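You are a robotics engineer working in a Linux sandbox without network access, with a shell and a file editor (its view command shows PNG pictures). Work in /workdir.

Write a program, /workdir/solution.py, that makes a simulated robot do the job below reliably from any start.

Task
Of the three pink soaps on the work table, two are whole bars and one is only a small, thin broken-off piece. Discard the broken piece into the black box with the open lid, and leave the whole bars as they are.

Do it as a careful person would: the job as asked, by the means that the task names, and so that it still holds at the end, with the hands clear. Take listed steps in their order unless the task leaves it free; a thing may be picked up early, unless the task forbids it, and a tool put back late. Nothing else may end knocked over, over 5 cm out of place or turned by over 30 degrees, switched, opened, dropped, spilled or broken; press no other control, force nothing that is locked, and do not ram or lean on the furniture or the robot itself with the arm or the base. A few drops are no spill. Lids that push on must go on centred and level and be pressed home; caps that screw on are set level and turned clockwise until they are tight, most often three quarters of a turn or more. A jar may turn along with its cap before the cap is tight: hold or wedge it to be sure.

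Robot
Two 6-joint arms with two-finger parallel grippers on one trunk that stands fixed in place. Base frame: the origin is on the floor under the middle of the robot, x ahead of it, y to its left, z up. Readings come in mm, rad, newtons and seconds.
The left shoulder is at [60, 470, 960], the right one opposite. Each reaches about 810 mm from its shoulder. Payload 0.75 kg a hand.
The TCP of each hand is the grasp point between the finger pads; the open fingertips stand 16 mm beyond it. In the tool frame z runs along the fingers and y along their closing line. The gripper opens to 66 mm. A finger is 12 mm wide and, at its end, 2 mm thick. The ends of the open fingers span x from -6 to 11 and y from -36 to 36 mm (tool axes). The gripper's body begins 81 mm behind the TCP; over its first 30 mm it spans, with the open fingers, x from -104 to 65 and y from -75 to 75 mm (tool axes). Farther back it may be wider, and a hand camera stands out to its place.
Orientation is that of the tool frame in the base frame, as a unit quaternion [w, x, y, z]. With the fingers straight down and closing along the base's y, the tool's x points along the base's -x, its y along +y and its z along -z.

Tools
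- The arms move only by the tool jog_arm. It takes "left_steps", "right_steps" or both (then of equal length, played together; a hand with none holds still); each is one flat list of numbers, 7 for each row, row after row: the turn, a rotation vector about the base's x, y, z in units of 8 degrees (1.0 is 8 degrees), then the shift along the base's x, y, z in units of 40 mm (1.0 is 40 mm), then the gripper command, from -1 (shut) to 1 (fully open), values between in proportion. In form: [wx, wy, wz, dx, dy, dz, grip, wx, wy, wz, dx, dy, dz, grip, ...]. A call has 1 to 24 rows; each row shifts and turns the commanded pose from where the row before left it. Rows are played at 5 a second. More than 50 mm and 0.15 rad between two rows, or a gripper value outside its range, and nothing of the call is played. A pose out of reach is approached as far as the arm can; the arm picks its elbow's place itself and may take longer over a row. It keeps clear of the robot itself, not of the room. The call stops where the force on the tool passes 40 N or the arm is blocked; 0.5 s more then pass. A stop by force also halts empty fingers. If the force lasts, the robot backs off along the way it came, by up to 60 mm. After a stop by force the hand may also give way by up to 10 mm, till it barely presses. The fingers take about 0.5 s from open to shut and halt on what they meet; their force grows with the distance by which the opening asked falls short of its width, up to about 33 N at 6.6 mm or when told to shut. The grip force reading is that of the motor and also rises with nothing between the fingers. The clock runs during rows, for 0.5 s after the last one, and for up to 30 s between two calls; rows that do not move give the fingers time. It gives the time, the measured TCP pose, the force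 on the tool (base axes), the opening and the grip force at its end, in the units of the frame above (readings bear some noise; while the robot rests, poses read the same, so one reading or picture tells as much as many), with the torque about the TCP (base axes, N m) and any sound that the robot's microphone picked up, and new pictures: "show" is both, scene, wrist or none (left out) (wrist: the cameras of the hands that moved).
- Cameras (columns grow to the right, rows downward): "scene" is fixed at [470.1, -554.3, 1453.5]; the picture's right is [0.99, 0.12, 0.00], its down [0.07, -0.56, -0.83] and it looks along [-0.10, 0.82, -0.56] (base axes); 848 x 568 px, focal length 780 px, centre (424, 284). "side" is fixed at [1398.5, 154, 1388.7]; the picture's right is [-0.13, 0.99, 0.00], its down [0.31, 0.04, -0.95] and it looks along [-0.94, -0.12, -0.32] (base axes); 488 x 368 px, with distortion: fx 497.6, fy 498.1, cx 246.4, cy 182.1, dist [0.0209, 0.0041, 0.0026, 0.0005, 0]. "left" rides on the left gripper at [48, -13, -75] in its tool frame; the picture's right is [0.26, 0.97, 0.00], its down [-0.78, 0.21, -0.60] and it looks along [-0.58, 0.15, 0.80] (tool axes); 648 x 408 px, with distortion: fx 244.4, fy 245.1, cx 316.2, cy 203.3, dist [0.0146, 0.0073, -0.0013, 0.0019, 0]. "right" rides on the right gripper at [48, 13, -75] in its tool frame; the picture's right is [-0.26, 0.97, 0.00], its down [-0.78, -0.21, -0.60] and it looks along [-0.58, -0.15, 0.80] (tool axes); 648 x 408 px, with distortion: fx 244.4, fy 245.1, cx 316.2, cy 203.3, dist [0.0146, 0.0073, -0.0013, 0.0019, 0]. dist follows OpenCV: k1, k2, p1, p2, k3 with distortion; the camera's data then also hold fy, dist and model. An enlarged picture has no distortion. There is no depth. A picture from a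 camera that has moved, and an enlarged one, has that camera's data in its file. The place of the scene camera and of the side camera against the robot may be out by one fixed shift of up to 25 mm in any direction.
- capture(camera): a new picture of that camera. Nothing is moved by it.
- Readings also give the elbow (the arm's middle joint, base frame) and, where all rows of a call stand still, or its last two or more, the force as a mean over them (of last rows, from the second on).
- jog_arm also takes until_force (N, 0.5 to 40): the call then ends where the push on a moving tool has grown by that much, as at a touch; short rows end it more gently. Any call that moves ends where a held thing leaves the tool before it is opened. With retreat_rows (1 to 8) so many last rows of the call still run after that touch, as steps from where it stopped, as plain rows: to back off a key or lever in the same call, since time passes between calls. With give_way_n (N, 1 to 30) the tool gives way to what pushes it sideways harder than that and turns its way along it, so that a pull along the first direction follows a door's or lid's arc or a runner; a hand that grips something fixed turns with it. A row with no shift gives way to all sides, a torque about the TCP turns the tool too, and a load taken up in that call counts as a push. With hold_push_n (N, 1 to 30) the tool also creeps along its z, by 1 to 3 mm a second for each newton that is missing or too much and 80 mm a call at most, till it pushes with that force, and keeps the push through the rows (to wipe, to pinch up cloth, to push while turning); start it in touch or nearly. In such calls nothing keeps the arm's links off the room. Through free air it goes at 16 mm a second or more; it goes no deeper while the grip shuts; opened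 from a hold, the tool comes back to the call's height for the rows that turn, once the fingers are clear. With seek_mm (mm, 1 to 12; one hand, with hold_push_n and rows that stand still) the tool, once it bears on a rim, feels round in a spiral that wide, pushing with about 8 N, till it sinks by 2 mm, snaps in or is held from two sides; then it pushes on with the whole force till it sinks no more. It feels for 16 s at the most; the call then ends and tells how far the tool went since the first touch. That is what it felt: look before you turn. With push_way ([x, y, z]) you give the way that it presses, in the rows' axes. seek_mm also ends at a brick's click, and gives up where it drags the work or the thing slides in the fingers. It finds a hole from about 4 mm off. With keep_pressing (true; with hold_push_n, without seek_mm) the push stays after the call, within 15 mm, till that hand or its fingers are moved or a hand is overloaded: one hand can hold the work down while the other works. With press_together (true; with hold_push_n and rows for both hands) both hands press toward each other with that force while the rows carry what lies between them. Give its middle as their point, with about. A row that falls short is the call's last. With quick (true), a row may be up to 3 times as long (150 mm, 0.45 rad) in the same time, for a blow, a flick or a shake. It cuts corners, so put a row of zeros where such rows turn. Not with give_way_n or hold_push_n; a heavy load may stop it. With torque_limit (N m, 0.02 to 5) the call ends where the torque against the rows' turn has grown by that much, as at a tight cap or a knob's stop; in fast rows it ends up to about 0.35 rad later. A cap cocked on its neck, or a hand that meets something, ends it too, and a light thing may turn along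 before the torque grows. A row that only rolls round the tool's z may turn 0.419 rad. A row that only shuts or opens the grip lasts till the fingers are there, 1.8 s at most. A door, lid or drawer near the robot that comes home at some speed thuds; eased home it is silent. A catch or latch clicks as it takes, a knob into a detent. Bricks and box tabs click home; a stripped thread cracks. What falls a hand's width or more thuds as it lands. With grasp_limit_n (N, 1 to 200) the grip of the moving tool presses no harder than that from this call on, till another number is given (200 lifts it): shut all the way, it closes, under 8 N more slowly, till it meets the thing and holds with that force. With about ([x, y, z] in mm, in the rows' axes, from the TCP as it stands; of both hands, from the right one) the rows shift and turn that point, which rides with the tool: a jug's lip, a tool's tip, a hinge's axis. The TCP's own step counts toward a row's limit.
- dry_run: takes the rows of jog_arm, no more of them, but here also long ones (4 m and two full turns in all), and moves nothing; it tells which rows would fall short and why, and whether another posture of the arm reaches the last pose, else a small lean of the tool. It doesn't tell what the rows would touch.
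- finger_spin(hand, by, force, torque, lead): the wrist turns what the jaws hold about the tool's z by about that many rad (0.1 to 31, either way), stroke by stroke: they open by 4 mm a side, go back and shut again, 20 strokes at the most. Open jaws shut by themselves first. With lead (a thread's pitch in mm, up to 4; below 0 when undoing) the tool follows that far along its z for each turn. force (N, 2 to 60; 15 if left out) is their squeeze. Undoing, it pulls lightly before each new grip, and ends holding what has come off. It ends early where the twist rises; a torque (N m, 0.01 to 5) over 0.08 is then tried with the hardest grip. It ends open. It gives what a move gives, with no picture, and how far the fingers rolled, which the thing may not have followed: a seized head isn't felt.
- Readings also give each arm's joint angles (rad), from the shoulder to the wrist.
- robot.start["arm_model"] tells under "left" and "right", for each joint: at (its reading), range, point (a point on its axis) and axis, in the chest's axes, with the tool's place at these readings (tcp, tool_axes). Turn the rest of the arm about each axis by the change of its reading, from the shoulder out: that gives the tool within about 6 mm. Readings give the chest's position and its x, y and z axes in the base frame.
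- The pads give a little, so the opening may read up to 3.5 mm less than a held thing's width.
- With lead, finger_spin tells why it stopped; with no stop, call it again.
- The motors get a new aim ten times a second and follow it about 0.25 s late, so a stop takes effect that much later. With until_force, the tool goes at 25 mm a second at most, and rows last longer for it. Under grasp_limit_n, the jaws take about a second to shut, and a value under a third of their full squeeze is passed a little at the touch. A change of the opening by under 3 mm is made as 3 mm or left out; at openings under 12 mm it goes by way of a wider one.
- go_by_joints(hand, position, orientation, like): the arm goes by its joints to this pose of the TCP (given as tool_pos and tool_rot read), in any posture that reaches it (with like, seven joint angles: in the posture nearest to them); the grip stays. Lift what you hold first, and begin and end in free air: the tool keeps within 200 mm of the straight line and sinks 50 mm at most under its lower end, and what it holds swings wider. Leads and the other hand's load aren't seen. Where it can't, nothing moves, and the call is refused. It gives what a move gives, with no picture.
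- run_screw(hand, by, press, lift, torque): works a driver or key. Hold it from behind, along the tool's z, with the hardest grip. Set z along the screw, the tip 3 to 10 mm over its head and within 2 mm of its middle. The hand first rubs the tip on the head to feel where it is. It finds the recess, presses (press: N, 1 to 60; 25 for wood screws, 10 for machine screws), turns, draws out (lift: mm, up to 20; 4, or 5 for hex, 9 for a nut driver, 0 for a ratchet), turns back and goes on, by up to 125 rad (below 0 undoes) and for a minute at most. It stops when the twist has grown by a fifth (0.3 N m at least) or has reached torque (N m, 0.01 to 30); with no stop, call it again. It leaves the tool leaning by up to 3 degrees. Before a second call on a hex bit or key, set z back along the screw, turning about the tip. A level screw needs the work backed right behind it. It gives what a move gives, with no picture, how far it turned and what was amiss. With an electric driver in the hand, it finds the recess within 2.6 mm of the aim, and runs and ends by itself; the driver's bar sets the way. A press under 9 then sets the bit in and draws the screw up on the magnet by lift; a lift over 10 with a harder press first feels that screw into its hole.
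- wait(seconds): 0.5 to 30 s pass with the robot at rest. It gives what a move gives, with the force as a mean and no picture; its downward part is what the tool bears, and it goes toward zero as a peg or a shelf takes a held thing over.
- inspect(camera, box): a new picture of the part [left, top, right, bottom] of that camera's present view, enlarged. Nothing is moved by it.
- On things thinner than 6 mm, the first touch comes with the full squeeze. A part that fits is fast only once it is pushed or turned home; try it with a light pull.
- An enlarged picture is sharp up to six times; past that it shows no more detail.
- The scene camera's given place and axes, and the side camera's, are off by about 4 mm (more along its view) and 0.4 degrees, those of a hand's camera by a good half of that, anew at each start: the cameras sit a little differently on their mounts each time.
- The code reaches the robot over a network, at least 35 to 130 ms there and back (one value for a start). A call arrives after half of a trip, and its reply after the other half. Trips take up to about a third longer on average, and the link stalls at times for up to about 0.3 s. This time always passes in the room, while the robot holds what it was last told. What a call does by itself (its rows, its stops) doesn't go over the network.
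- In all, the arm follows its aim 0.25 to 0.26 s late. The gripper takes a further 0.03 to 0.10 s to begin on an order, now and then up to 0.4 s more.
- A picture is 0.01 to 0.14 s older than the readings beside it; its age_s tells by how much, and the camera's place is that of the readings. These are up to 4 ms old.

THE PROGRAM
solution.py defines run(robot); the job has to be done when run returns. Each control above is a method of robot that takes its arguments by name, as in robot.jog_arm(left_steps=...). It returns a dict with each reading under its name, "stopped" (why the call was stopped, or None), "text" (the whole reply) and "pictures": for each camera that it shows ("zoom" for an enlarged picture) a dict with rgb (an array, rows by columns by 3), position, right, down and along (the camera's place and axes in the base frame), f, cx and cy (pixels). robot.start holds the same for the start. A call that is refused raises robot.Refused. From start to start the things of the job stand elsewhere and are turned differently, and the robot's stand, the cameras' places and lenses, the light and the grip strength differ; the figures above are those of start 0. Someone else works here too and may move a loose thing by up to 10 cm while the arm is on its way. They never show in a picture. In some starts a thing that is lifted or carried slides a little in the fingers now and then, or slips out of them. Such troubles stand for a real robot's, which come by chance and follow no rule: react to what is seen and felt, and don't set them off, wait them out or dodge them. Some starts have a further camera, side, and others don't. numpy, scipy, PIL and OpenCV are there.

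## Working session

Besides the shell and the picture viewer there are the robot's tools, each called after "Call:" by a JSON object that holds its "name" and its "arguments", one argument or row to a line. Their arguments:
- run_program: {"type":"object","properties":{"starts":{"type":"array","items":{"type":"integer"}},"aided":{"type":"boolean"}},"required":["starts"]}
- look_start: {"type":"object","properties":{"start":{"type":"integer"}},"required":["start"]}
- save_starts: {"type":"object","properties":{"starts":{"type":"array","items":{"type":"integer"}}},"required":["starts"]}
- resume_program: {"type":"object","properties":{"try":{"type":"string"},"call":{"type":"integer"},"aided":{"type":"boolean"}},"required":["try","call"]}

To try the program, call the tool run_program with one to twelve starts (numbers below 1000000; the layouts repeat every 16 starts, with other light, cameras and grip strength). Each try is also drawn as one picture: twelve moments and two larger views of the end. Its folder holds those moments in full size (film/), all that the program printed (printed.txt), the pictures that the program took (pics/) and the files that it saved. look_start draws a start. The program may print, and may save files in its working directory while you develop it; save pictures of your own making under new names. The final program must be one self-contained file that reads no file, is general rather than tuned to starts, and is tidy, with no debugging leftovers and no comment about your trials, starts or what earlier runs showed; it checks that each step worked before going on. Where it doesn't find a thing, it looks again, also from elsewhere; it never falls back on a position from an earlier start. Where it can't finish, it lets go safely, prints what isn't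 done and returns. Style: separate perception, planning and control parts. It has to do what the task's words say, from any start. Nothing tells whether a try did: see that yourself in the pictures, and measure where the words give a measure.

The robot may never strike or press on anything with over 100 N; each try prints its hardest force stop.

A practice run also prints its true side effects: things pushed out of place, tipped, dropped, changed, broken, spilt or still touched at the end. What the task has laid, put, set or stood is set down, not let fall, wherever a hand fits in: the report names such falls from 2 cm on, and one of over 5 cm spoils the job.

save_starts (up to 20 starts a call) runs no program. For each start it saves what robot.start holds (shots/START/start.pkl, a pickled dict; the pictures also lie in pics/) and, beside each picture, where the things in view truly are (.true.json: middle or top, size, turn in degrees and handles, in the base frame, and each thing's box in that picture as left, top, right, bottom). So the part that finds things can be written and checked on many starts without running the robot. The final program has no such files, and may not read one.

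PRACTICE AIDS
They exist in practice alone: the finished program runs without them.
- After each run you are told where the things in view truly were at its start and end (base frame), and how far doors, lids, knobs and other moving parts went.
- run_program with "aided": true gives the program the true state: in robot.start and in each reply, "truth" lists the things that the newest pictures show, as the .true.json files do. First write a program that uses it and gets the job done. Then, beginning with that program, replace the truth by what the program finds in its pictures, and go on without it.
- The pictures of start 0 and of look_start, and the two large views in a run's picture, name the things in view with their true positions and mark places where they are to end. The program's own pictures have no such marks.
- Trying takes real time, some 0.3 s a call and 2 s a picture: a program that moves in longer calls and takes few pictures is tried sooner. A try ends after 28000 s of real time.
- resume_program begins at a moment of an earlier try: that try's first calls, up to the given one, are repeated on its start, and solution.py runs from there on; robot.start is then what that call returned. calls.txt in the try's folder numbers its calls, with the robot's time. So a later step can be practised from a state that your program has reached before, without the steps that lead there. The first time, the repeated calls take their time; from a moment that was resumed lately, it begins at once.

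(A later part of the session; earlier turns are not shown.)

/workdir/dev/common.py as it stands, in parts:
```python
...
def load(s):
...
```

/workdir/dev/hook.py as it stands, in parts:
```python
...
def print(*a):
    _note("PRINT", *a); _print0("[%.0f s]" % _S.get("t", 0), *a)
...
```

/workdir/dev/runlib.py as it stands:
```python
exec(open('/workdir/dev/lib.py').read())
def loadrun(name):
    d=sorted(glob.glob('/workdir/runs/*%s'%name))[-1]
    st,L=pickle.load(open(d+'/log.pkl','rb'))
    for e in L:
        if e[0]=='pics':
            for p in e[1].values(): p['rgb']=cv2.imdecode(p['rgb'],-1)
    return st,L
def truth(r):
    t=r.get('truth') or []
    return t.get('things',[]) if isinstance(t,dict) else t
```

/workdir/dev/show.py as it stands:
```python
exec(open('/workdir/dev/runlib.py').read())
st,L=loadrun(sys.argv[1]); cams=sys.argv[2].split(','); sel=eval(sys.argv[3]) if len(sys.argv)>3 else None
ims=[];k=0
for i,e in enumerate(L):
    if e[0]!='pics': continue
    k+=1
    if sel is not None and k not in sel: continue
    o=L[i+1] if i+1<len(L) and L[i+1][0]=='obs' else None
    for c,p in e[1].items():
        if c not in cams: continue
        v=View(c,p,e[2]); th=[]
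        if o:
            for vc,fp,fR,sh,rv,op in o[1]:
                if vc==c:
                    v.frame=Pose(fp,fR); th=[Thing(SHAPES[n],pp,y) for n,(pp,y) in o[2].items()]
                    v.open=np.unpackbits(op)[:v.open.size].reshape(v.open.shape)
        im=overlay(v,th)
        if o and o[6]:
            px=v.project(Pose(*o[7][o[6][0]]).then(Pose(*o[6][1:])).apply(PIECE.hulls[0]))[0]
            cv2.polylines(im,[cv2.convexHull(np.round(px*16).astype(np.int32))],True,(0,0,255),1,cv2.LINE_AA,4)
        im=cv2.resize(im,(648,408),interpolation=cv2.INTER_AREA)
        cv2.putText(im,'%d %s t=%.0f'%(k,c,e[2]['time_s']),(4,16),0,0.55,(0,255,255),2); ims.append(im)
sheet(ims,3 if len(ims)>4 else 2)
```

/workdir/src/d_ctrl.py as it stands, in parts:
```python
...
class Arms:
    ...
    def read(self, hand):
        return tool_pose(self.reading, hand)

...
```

```bash
cd /workdir && for s in 5 6; do echo "=== $s"; grep -v -e route -e set_opening runs/008_start$s/notes.txt | cut -c1-170; python dev/acc.py 008_start$s | cut -c1-150; done; ls shots; cat dev/common.py
```

```text
=== 5
   0.0 look 0 ss T 2.3s new ['bar 1', 'bar 2', 'box', 'piece'] gone [] pe:0.99/1.00 bx:0.50/0.54 doubt 
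   0.0 look 0 srls T 5.3s new [] gone [] pe:1.00/0.85/0.95/1.00 bx:0.45/0.35/0.00/0.54 doubt 5.0 5.3 8.0 8.1
  13.8 look 1 sslr T 6.0s new ['machine'] gone [] pe:0.86/0.98/0.00/0.00 bx:0.45/0.56/0.23/0.64 me:0.00/0.06/0.20/0.38 doubt 5.7 5.8 4.4 4.5
  13.8 grasp 0.6s left cost 0.05 open 51 tilt 9 cam down rel [ 0.2  0.  18.5] str 0.86 clr 26.30
  13.8 grasp 0.6s right cost 0.32 open 51 tilt 19 cam up rel [-4.7  0.2 18.4] str 0.90 clr 28.21
  13.8 release 3.1s left cost 5.12 open 31 tilt 70 cam up rel [ 25.7  -9.8 209.1] str 0.87 clr 14.73
  13.8 release 2.7s right cost 4.22 open 31 tilt 86 cam up rel [ -8.6   6.5 207.8] str 0.83 clr 14.18
  13.8 choose 7.0s right 4.54 direct
  35.6 look 2 sr - 0.9s new [] gone [] pe:0.85/0.92 bx:0.46/0.00 me:0.00/0.00 doubt 1.2 1.5
  37.8 settle 0.0s True miss [-1.3 -1.6 -1.4 -0.2  0.1  0. ] F [-4.8 -5.5  1.6]
  38.5 look 3 sr - 0.8s new [] gone [] pe:0.85/0.94 bx:0.46/0.00 me:0.00/0.00 doubt 1.1 1.4
  42.6 settle 0.0s True miss [-0.1 -0.3  0.6 -0.2  0.1  0.1] F [-1.6 -4.7  3.1]
  43.4 look 4 sr - 1.0s new ['piece'] gone [] pe:0.96/0.59 bx:0.47/0.00 me:0.00/0.00 doubt 1.0 1.3
  43.4 PRINT Setback: the piece is no longer where it was.
  46.6 look 5 sr T 1.2s new [] gone [] pe:0.96/0.50 bx:0.42/0.00 me:0.00/0.00 doubt 1.0 1.3
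  46.6 grasp 1.0s left cost 0.31 open 51 tilt 17 cam up rel [ 3.9  0.1 18.4] str 0.87 clr 19.93
  46.6 grasp 0.7s right cost 3.29 open 58 tilt 33 cam up rel [-1.9 11.1 19. ] str 0.90 clr 8.09
  46.6 release 2.6s left cost 5.09 open 31 tilt 69 cam up rel [ 22.4 -10.  209.1] str 0.87 clr 14.77
  46.6 release 2.0s right cost 4.21 open 46 tilt 76 cam up rel [ -1.4   9.3 203. ] str 0.83 clr 13.40
  46.6 choose 6.3s left 5.40 direct
  70.0 look 6 sl - 0.2s new [] gone [] pe:0.00/0.90 bx:0.51/0.00 me:0.00/0.00 doubt 1.3 1.8
  70.0 settle 0.0s False miss [ 6.1  1.1 -1.8 -2.8 -0.3 -0.6] F [-11.2  13.1  -1.2]
  73.4 settle 0.0s True miss [0.6 0.2 0.6 0.1 0.2 0.3] F [ 3.  -3.5  4. ]
  74.2 look 7 sl - 0.2s new [] gone [] pe:0.00/0.90 bx:0.51/0.00 me:0.00/0.00 doubt 0.8 1.5
  77.1 settle 0.0s True miss [-0.8 -1.6  2.   0.  -0.1 -0. ] F [-12.2  13.8   1.1]
  77.8 look 8 sl - 0.2s new [] gone [] pe:0.00/0.91 bx:0.51/0.00 me:0.00/0.00 doubt 0.6 1.4
  79.3 settle 0.0s True miss [ 0.1  0.3 -0.8  0.  -0.1 -0.1] F [-12.8  14.3   1.3]
  80.1 look 9 sl - 0.2s new [] gone [] pe:0.00/0.87 bx:0.51/0.00 me:0.00/0.00 doubt 0.5 1.4
  80.1 settle 0.0s False miss [ 0.1  0.2 -1.2 -0.  -0.2 -0.3] F [-12.   12.6   2.4]
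  84.7 load [-2.3 -2.8 14. ] turned [ 2.1  1.1 -0.9] sight 0.38
  84.7 look 10 sl - 0.1s new [] gone ['piece'] bx:0.52/0.00 me:0.00/0.00 doubt 1.6
 105.0 load [ 2.2 -3.2 15.1] turned [0.2 3.2 0.6] sight 0.55
 105.0 look 11 sl - 0.9s new [] gone [] bx:0.43/0.11 me:0.00/0.00 doubt 3.9
 107.4 settle 0.0s True miss [ 0.1  1.8 -0.7 -0.1  0.1 -0. ] F [ 0.9 -4.8  4.6]
 108.2 load [ 2.4 -3.3 15.2] turned [0.1 1.3 0. ] sight 0.56
 108.2 look 12 sl - 1.0s new [] gone [] bx:0.38/0.11 me:0.00/0.00 doubt 3.8
 111.1 settle 0.0s True miss [ 1.4 -2.6  1.1 -0.4 -0.  -0.1] F [-11.7  13.4   0.8]
 111.8 load [ 2.2 -2.9 15.3] turned [-0.2 -2.7 -0.7] sight 0.58
 111.8 look 13 sl - 0.2s new [] gone [] bx:0.36/-0.02 me:0.00/0.00 doubt 3.9
 113.5 settle 0.0s True miss [-0.1 -0.2  0.8 -0.  -0.1  0.2] F [-10.5  13.4   0.3]
 114.3 load [ 2.  -2.8 15.5] turned [-0.   0.2 -0.4] sight 0.58
 114.3 look 14 sl - 0.2s new [] gone [] bx:0.33/-0.09 me:0.00/0.00 doubt 4.0
 115.8 settle 0.0s True miss [-1.   0.3  0.   0.1  0.2 -0.1] F [-10.5  14.6   0.7]
 116.6 load [ 1.9 -2.8 14.9] turned [ 0.1  1.6 -0.3] sight 0.58
 116.6 look 15 sl - 0.1s new [] gone [] bx:0.33/-0.14 me:0.00/0.00 doubt 4.0
 116.6 settle 0.0s False miss [-0.6  0.2 -0.1  0.2  0.1 -0.1] F [-11.4  14.5  -0.6]
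 120.4 look 16 sl T 1.2s new [] gone [] bx:0.48/0.08 me:0.00/0.00 doubt 2.4
 120.4 pink_in_box 0.0s left 1172.00 of 3480
 120.4 pink_in_box 0.0s left 1172.00 of 3480
 130.3 PRINT Done: the broken piece lies in the box.
== 008_start5
 0 t=  0 box/common [-7.4 -5.4 -0. ] byaw 0.5 piece err [ 0.4 -1.   0.6] true [366.  25. 847.] 0
 0 t=  0 box/common [-4.8 -2.2 -0.2] byaw 0.8 piece err [ 1.3 -0.7  0.9] true [366.  25. 847.] 0
 1 t= 14 box/common [-3.7 -1.8 -0.3] byaw 0.7 piece err [ 1.5 -0.7  1. ] true [366.  25. 847.] 0
 2 t= 36 box/common [-4.3 -1.7 -0.3] byaw 0.5 piece err [ 1.9 -0.9  1.2] true [366.  25. 847.] 0
 3 t= 38 box/common [-4.3 -1.7 -0.3] byaw 0.3 piece err [ 2.1 -0.7  1.3] true [366.  25. 847.] 0
 4 t= 43 box/common [-4.3 -1.6 -0.3] byaw 0.1 piece err [ 1.3 -0.6  0.8] true [460.  54. 847.] 0
 5 t= 47 box/common [-4.2 -1.5 -0.4] byaw -0.0 piece err [ 1.5 -0.6  1.2] true [460.  54. 847.] 0
 6 t= 70 box/common [-3.3 -0.4 -0.4] byaw -0.1 piece err [1.5 0.3 2. ] true [460.  54. 847.] 0
 7 t= 74 box/common [-3.4 -0.3 -0.4] byaw -0.2 piece err [1.7 0.1 2.2] true [460.  54. 847.] 0
 8 t= 78 box/common [-3.5 -0.3 -0.4] byaw -0.3 piece err [ 1.9 -0.2  2.1] true [460.  54. 847.] 0
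 9 t= 80 box/common [-3.5 -0.3 -0.4] byaw -0.4 piece err [ 2.1 -0.4  2. ] true [460.  54. 847.] 0
10 t= 85 box/common [-3.5 -0.2 -0.4] byaw -0.5 HELD err [ 1.9 -0.6  0.1] tilt est 3 true 4 true in box frame [131.  -34.9  73. ]
11 t=105 box/common [-3.6 -0.2 -0.4] byaw -0.5 HELD err [ 1.1 -0.8  1.3] tilt est 55 true 50 true in box frame [ 60.1 -10.6 276. ]
12 t=108 box/common [-3.5 -0.2 -0.4] byaw -0.6 HELD err [ 1.3 -1.2  1.2] tilt est 58 true 52 true in box frame [ 60.6  -9.3 255. ]
13 t=112 box/common [-3.6 -0.2 -0.4] byaw -0.6 HELD err [ 0.9 -2.3  0.9] tilt est 55 true 52 true in box frame [ 37.2 -13.5 226. ]
14 t=114 box/common [-3.7 -0.2 -0.5] byaw -0.6 HELD err [ 1.1 -1.5  1. ] tilt est 55 true 52 true in box frame [ 20.7 -11.3 212. ]
15 t=117 box/common [-3.8 -0.3 -0.5] byaw -0.6 HELD err [ 0.9 -2.4  1.4] tilt est 57 true 52 true in box frame [ 12.2 -12.  204. ]
16 t=120 box/common [-6.   0.8 -0.5] byaw 1.1 no piece; true [573. -22. 851.]
=== 6
   0.0 look 0 ss T 2.6s new ['bar 1', 'bar 2', 'box', 'piece'] gone [] pe:1.00/0.99 bx:-0.17/0.93 doubt 
   0.0 look 0 srls T 5.6s new ['machine'] gone [] pe:1.00/0.00/1.00/0.99 bx:-0.02/0.36/0.30/0.98 me:0.08/0.00/0.04/0.02 doubt 6.1 6.1 4.7 4.8
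  15.4 look 1 sslr T 6.5s new [] gone [] pe:1.00/1.00/1.00/1.00 bx:0.32/0.99/0.56/0.55 me:0.10/0.02/0.14/0.22 doubt 3.8 3.9 5.2 4.9
  15.4 grasp 1.0s left cost 0.02 open 51 tilt 2 cam down rel [-0.6  0.1 17.8] str 0.85 clr 34.88
  15.4 grasp 0.0s right cost 20531.33 open 66 tilt 52 cam down rel [-3.9 13.5 18.9] str 1.05 clr 3.34
  15.4 release 3.9s left cost 3.91 open 31 tilt 72 cam up rel [  8.2   5.  204.1] str 0.87 clr 14.45
  15.4 release 1.6s right cost 1.93 open 46 tilt 71 cam up rel [-19.8 -23.1 123.8] str 0.90 clr 11.81
  15.4 choose 6.5s left 3.93 direct
  34.7 look 2 sl - 1.4s new [] gone [] pe:1.00/0.99 bx:0.36/0.19 me:0.10/0.00 doubt 1.5 1.5
  37.7 settle 0.0s True miss [-1.3 -0.2  1.9  0.2  0.   0.1] F [-17.2  11.2  -3.1]
  38.5 look 3 sl - 1.5s new [] gone [] pe:0.85/0.99 bx:0.43/0.19 me:0.10/0.00 doubt 1.1 1.4
  43.4 settle 0.0s True miss [-0.3  0.5  1.5  0.1 -0.1 -0.2] F [-4.3  3.2  1.2]
  44.3 look 4 sl - 1.2s new [] gone [] pe:0.54/1.00 bx:0.40/0.11 me:0.11/0.00 doubt 0.8 1.3
  47.1 settle 0.0s True miss [ 1.6  0.1 -1.9 -0.1 -0.2 -0.3] F [ 3.5 -1.9  5.8]
  48.0 look 5 sl - 1.1s new [] gone [] pe:0.48/1.00 bx:0.41/0.09 me:0.10/0.00 doubt 0.7 1.2
  50.6 settle 0.0s True miss [-0.   1.1 -0.5  0.1  0.2  0. ] F [ 3.4 -1.7  5.5]
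  51.4 look 6 sl - 1.0s new [] gone [] pe:0.29/0.94 bx:0.40/0.08 me:0.11/0.00 doubt 0.6 1.2
  51.4 settle 0.0s False miss [ 0.3  0.8 -0.5  0.   0.2  0.3] F [ 2.4 -1.7  6. ]
  57.3 load [ 0.8  4.2 10. ] turned [-2.1  3.3 -0.2] sight 0.58
  57.3 look 7 sl - 1.2s new [] gone ['piece'] bx:0.42/0.18 me:0.09/0.00 doubt 1.7
  70.2 load [-0.4  2.2  9.8] turned [ 1.1 -4.7 -0.5] sight 0.54
  70.2 look 8 sl - 1.0s new [] gone [] bx:0.46/-0.01 me:0.08/0.00 doubt 4.8
  70.2 settle 0.0s False miss [-5.2  1.6  3.8 -2.4 -2.4  0. ] F [11.4 -6.8 -2. ]
  74.9 settle 0.0s True miss [ 1.3 -0.1  2.2  0.1 -0.4 -0.2] F [-9.4  5.8  1.6]
  75.9 load [-0.   2.2 10.1] turned [ 0.1  2.5 -0.3] sight 0.56
  75.9 look 9 sl - 0.2s new [] gone [] bx:0.34/-0.07 me:0.07/0.00 doubt 5.1
  79.0 settle 0.0s True miss [-0.3  0.3  2.4 -0.3  0.2 -0.1] F [-9.3  7.1  0.5]
  79.9 load [-0.2  2.1 10.3] turned [ 0.1  1.3 -0. ] sight 0.54
  79.9 look 10 sl - 0.1s new [] gone [] bx:0.29/-0.08 me:0.08/0.00 doubt 5.2
  81.6 settle 0.0s True miss [-0.  -0.5 -1.8  0.2  0.2  0. ] F [-16.2  11.8   0.6]
  82.4 load [-0.2  1.9 10.2] turned [ 0.1  0.3 -0.2] sight 0.54
  82.4 look 11 sl - 0.2s new [] gone [] bx:0.25/0.03 me:0.07/0.00 doubt 5.1
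  82.4 settle 0.0s False miss [-0.2 -0.2 -2.2  0.3  0.3  0.3] F [-15.3  12.    0. ]
  90.4 look 12 sl T 1.7s new [] gone [] bx:0.36/0.39 me:0.07/0.00 doubt 1.9
  90.4 pink_in_box 0.0s left 0.00 of 0
  90.4 viewpoint 0.3s left 48 2.20 [ 530.9  -32.6 1085.8]
  90.4 viewpoint 0.2s right 48 1.19 [ 564.8    5.5 1073.5]
 109.6 look 13 sr T 2.2s new [] gone [] bx:0.45/0.85 me:0.06/0.20 doubt 1.6
 109.6 pink_in_box 0.0s right 916.00 of 4408
 109.6 pink_in_box 0.0s right 916.00 of 4408
 120.2 PRINT Done: the broken piece lies in the box.
== 008_start6
 0 t=  0 box/common [ -0.1 -12.8  -0.1] byaw -2.0 piece err [-2.8  8.2  0.5] true [496. 205. 847.] 0
 0 t=  0 box/common [ 2.  -4.1  0.1] byaw -0.8 piece err [-0.9  2.5  0.3] true [496. 205. 847.] 0
 1 t= 15 box/common [ 1.4 -2.1  0.1] byaw -0.4 piece err [-0.5  1.5  0.3] true [496. 205. 847.] 0
 2 t= 35 box/common [ 1.4 -1.6  0.1] byaw -0.4 piece err [-0.1  1.1  0.4] true [496. 205. 847.] 0
 3 t= 38 box/common [ 1.3 -1.4  0.1] byaw -0.4 piece err [0.  1.  0.5] true [496. 205. 847.] 0
 4 t= 44 box/common [ 1.3 -1.3  0. ] byaw -0.5 piece err [-0.1  1.   0.5] true [496. 205. 847.] 0
 5 t= 48 box/common [ 1.3 -1.2  0. ] byaw -0.5 piece err [-0.1  1.   0.5] true [496. 205. 847.] 0
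 6 t= 51 box/common [ 1.2 -1.2  0. ] byaw -0.5 piece err [0.  1.  0.4] true [496. 205. 847.] 0
 7 t= 57 box/common [ 1.3 -1.2  0. ] byaw -0.5 HELD err [-0.2  1.4  0.4] tilt est 5 true 3 true in box frame [ 15.3 193.7  78. ]
 8 t= 70 box/common [ 1.3 -1.1  0. ] byaw -0.5 HELD err [-6.5 -0.8  0.7] tilt est 69 true 70 true in box frame [ 19.5  39.5 245. ]
 9 t= 76 box/common [ 1.3 -1.1 -0. ] byaw -0.5 HELD err [-5.7 -1.9  0.6] tilt est 75 true 73 true in box frame [ 13.4  16.9 221. ]
10 t= 80 box/common [ 1.3 -1.1 -0. ] byaw -0.5 HELD err [-5.4 -1.2  0.4] tilt est 76 true 73 true in box frame [ 13.8   1.3 207. ]
11 t= 82 box/common [ 1.2 -1.1 -0. ] byaw -0.5 HELD err [-5.2 -1.6  0.9] tilt est 77 true 73 true in box frame [ 13.6  -6.3 203. ]
12 t= 90 box/common [ 1.1 -1.1 -0.1] byaw -0.4 no piece; true [583.  17. 868.]
13 t=110 box/common [ 1.  -1.1 -0.1] byaw -0.6 no piece; true [583.  17. 868.]
0
1
10
11
12
13
14
15
2
3
4
5
6
7
8
9
import pickle, json, numpy as np, cv2
from scipy.spatial.transform import Rotation as Rot
def load(s):
    d=pickle.load(open(f'/workdir/shots/{s}/start.pkl','rb'))
    T=[];seen=set()
    for c in d['pictures']:
        for t in json.load(open(f'/workdir/shots/{s}/pics/000_{c}.true.json'))['things']:
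            k=(t['name'],tuple(t['centre']))
            if k in seen: continue
            seen.add(k);T.append(t)
    return d,T
def proj(p,X):
    R=np.array([p['right'],p['down'],p['along']])
    c=(np.atleast_2d(X)-p['position'])@R.T
    x=c[:,0]/c[:,2];y=c[:,1]/c[:,2]
    if 'dist' in p:
        k1,k2,p1,p2,k3=p['dist'];r2=x*x+y*y;g=1+k1*r2+k2*r2*r2+k3*r2**3
        x,y=x*g+2*p1*x*y+p2*(r2+2*x*x),y*g+p1*(r2+2*y*y)+2*p2*x*y
    return np.c_[p['f']*x+p['cx'],p.get('fy',p['f'])*y+p['cy']]
def corners(t):
    s=np.array(t['size'])/2
    P=np.array([[a,b,c] for a in(-1,1) for b in(-1,1) for c in(-1,1)])*s
    return P@Rot.from_euler('z',t['yaw'],degrees=True).as_matrix().T+t['centre']
E=[(i,j) for i in range(8) for j in range(i) if bin(i^j).count('1')==1]
def drawbox(im,p,C,col=(0,255,0),k=1,off=(0,0)):
    u=(proj(p,C)-off+0.5)*k-0.5
    for i,j in E: cv2.line(im,tuple(np.round(u[i]*16).astype(int)),tuple(np.round(u[j]*16).astype(int)),col,1,cv2.LINE_AA,4)
```

```bash
cd /workdir && python dev/show.py 008_start4 left "[8,11,12,13]" && cp dev/v.png dev/v1.png && python dev/show.py 008_start2 left "[17,18,19,20]" && python -c "
import cv2,numpy as np
a=cv2.imread('dev/v1.png');b=cv2.imread('dev/v.png')
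cv2.imwrite('dev/v.png',np.vstack([a,b]))"
```

```text
(no output)
```

View /workdir/dev/v.png

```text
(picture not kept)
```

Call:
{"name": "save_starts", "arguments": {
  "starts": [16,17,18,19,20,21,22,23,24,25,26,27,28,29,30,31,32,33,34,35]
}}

```text
shots/16: start.pkl, pics/000_scene.true.json, pics/000_right.true.json, pics/000_left.true.json, pics/000_side.true.json
shots/17: start.pkl, pics/000_scene.true.json, pics/000_right.true.json, pics/000_left.true.json, pics/000_side.true.json
shots/18: start.pkl, pics/000_scene.true.json, pics/000_right.true.json, pics/000_left.true.json, pics/000_side.true.json
shots/19: start.pkl, pics/000_scene.true.json, pics/000_right.true.json, pics/000_left.true.json, pics/000_side.true.json
shots/20: start.pkl, pics/000_scene.true.json, pics/000_right.true.json, pics/000_left.true.json, pics/000_side.true.json
shots/21: start.pkl, pics/000_scene.true.json, pics/000_right.true.json, pics/000_left.true.json, pics/000_side.true.json
shots/22: start.pkl, pics/000_scene.true.json, pics/000_right.true.json, pics/000_left.true.json, pics/000_side.true.json
shots/23: start.pkl, pics/000_scene.true.json, pics/000_right.true.json, pics/000_left.true.json, pics/000_side.true.json
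shots/24: start.pkl, pics/000_scene.true.json, pics/000_right.true.json, pics/000_left.true.json, pics/000_side.true.json
shots/25: start.pkl, pics/000_scene.true.json, pics/000_right.true.json, pics/000_left.true.json, pics/000_side.true.json
shots/26: start.pkl, pics/000_scene.true.json, pics/000_right.true.json, pics/000_left.true.json, pics/000_side.true.json
shots/27: start.pkl, pics/000_scene.true.json, pics/000_right.true.json, pics/000_left.true.json, pics/000_side.true.json
shots/28: start.pkl, pics/000_scene.true.json, pics/000_right.true.json, pics/000_left.true.json, pics/000_side.true.json
shots/29: start.pkl, pics/000_scene.true.json, pics/000_right.true.json, pics/000_left.true.json, pics/000_side.true.json
shots/30: start.pkl, pics/000_scene.true.json, pics/000_right.true.json, pics/000_left.true.json, pics/000_side.true.json
shots/31: start.pkl, pics/000_scene.true.json, pics/000_right.true.json, pics/000_left.true.json, pics/000_side.true.json
shots/32: start.pkl, pics/000_scene.true.json, pics/000_right.true.json, pics/000_left.true.json, pics/000_side.true.json
shots/33: start.pkl, pics/000_scene.true.json, pics/000_right.true.json, pics/000_left.true.json, pics/000_side.true.json
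shots/34: start.pkl, pics/000_scene.true.json, pics/000_right.true.json, pics/000_left.true.json, pics/000_side.true.json
shots/35: start.pkl, pics/000_scene.true.json, pics/000_right.true.json, pics/000_left.true.json, pics/000_side.true.json
```

```bash
cd /workdir && cat dev/ed.py && cat dev/t4.py && python - <<'E'
exec(open('/workdir/dev/lib.py').read())
for s in range(16,36):
    d,T=load(s)
    print(s,len(d['pictures']),' | '.join('%s %s %s'%(t['name'][-8:],np.round(t.get('pivot',t['centre'])[:2]).astype(int),t.get('yaw','')) for t in T if 'lid' not in t['name'] and 'dial' not in t['name'] and 'napk' not in t['name']), np.round(d['pictures']['scene']['position']).astype(int))
E
```

```text
def edit(p,*pairs):
    p='/workdir/'+p
    s=open(p).read()
    for a,b in pairs:
        assert a in s,(p,a)
        s=s.replace(a,b,1)
    open(p,'w').write(s)
def between(p,a,b,new):
    p='/workdir/'+p
    s=open(p).read(); i=s.index(a); j=s.index(b,i) if b else len(s)
    open(p,'w').write(s[:i]+new+s[j:])
exec(open('/workdir/dev/lib.py').read())
import time
ims=[]
for s in map(int,sys.argv[1:]):
    d,T=load(s); t0=time.time()
    w=World(d)
    V=[View(c,d['pictures'][c],d) for c in ('scene','side','left','right') if c in d['pictures']]
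    w.observe(V[:1]); e1=errors(w,T)
    w.observe(V,thorough=True)
    print(s,'%.1fs'%(time.time()-t0),e1,'\n       ',errors(w,T),[np.degrees(v.offset.rotvec) for v in V[-2:]])
16 4 soap end [385 154] -123.0 |  pad box [570 -34] 24.0 | soap bar [400 -20] 160.0 | soap bar [400 230] 90.0 | ne crank [620 280]  [ 531 -351 1646]
17 4 soap end [504   0] 19.0 |  pad box [523 -99] 23.0 | soap bar [400 -70] 160.0 | soap bar [400 180] 90.0 | ne crank [620 230]  [ 600  551 1381]
18 4 soap end [438  92] 127.0 |  pad box [571 100] -118.0 | soap bar [450 180] 90.0 | ne crank [670 230]  | soap bar [450 -70] 160.0 [ 772  730 1722]
19 4 soap end [408 116] 47.0 |  pad box [618 159] 15.0 | soap bar [450 230] 90.0 | soap bar [450 -20] 160.0 | ne crank [670 280]  [ 956  111 1538]
20 4 soap end [559 101] 55.0 |  pad box [605 -91] -74.0 | soap bar [450 -70] 160.0 | soap bar [450 180] 90.0 | ne crank [670 230]  [ 825 -680 1778]
21 4 soap end [366  25] 21.0 |  pad box [562 -22] 155.0 | soap bar [ 400 -120] 160.0 | soap bar [400 130] 90.0 | ne crank [620 180]  [ 959   27 1463]
22 4 soap end [496 205] -152.0 |  pad box [563  25] 25.0 | soap bar [400 280] 90.0 | soap bar [400  30] 160.0 | ne crank [620 330]  | ed cloth [ 508 -638]  [1140 -605 1880]
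23 4 soap end [362  97] -62.0 |  pad box [ 573 -144] -13.0 | soap bar [400 -70] 160.0 | soap bar [400 180] 90.0 | ne crank [620 230]  [1017 -102 1420]
24 4 soap end [410 110] -2.0 |  pad box [586  51] -42.0 | soap bar [450 230] 90.0 | soap bar [450 -20] 160.0 | ne crank [670 280]  [ 852 -271 1507]
25 4 soap end [364  78] -151.0 |  pad box [567   0] -134.0 | soap bar [400 180] 90.0 | soap bar [400 -70] 160.0 | ne crank [620 230]  [ 746  295 1629]
26 4 soap end [368  43] -125.0 |  pad box [528 -94] 125.0 | soap bar [400 -70] 160.0 | soap bar [400 180] 90.0 | ne crank [620 230]  [ 608  430 1510]
27 4 soap end [485  11] -97.0 |  pad box [ 561 -155] -56.0 | soap bar [ 400 -120] 160.0 | soap bar [400 130] 90.0 | ne crank [620 180]  [ 722  315 1537]
28 4 soap end [470  61] -19.0 |  pad box [599   0] 35.0 | soap bar [450 180] 90.0 | soap bar [450 -70] 160.0 | ne crank [670 230]  [ 951  342 1428]
29 4 soap end [424  28] -154.0 |  pad box [525  34] 112.0 | soap bar [400 -70] 160.0 | soap bar [400 180] 90.0 | ne crank [620 230]  [ 342  559 1482]
30 4 soap end [452  84] 79.0 |  pad box [535 -97] -103.0 | soap bar [400 -70] 160.0 | soap bar [400 180] 90.0 | ne crank [620 230]  [ 910   42 1521]
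31 4 soap end [531  64] -172.0 |  pad box [549 -84] 40.0 | soap bar [400 180] 90.0 | soap bar [400 -70] 160.0 | ne crank [620 230]  [ 704 -318 1600]
32 4 soap end [385 154] -123.0 |  pad box [570 -34] 24.0 | soap bar [400 230] 90.0 | soap bar [400 -20] 160.0 | ne crank [620 280]  [ 880 -357 1921]
33 4 soap end [504   0] 19.0 |  pad box [523 -99] 23.0 | soap bar [400 -70] 160.0 | soap bar [400 180] 90.0 | ne crank [620 230]  [ 979  -92 1415]
34 4 soap end [438  92] 127.0 |  pad box [571 100] -118.0 | soap bar [450 180] 90.0 | soap bar [450 -70] 160.0 | ne crank [670 230]  [ 410 -503 1460]
35 4 soap end [408 116] 47.0 |  pad box [618 159] 15.0 | soap bar [450 230] 90.0 | soap bar [450 -20] 160.0 | ne crank [670 280]  [ 881 -652 1527]
```

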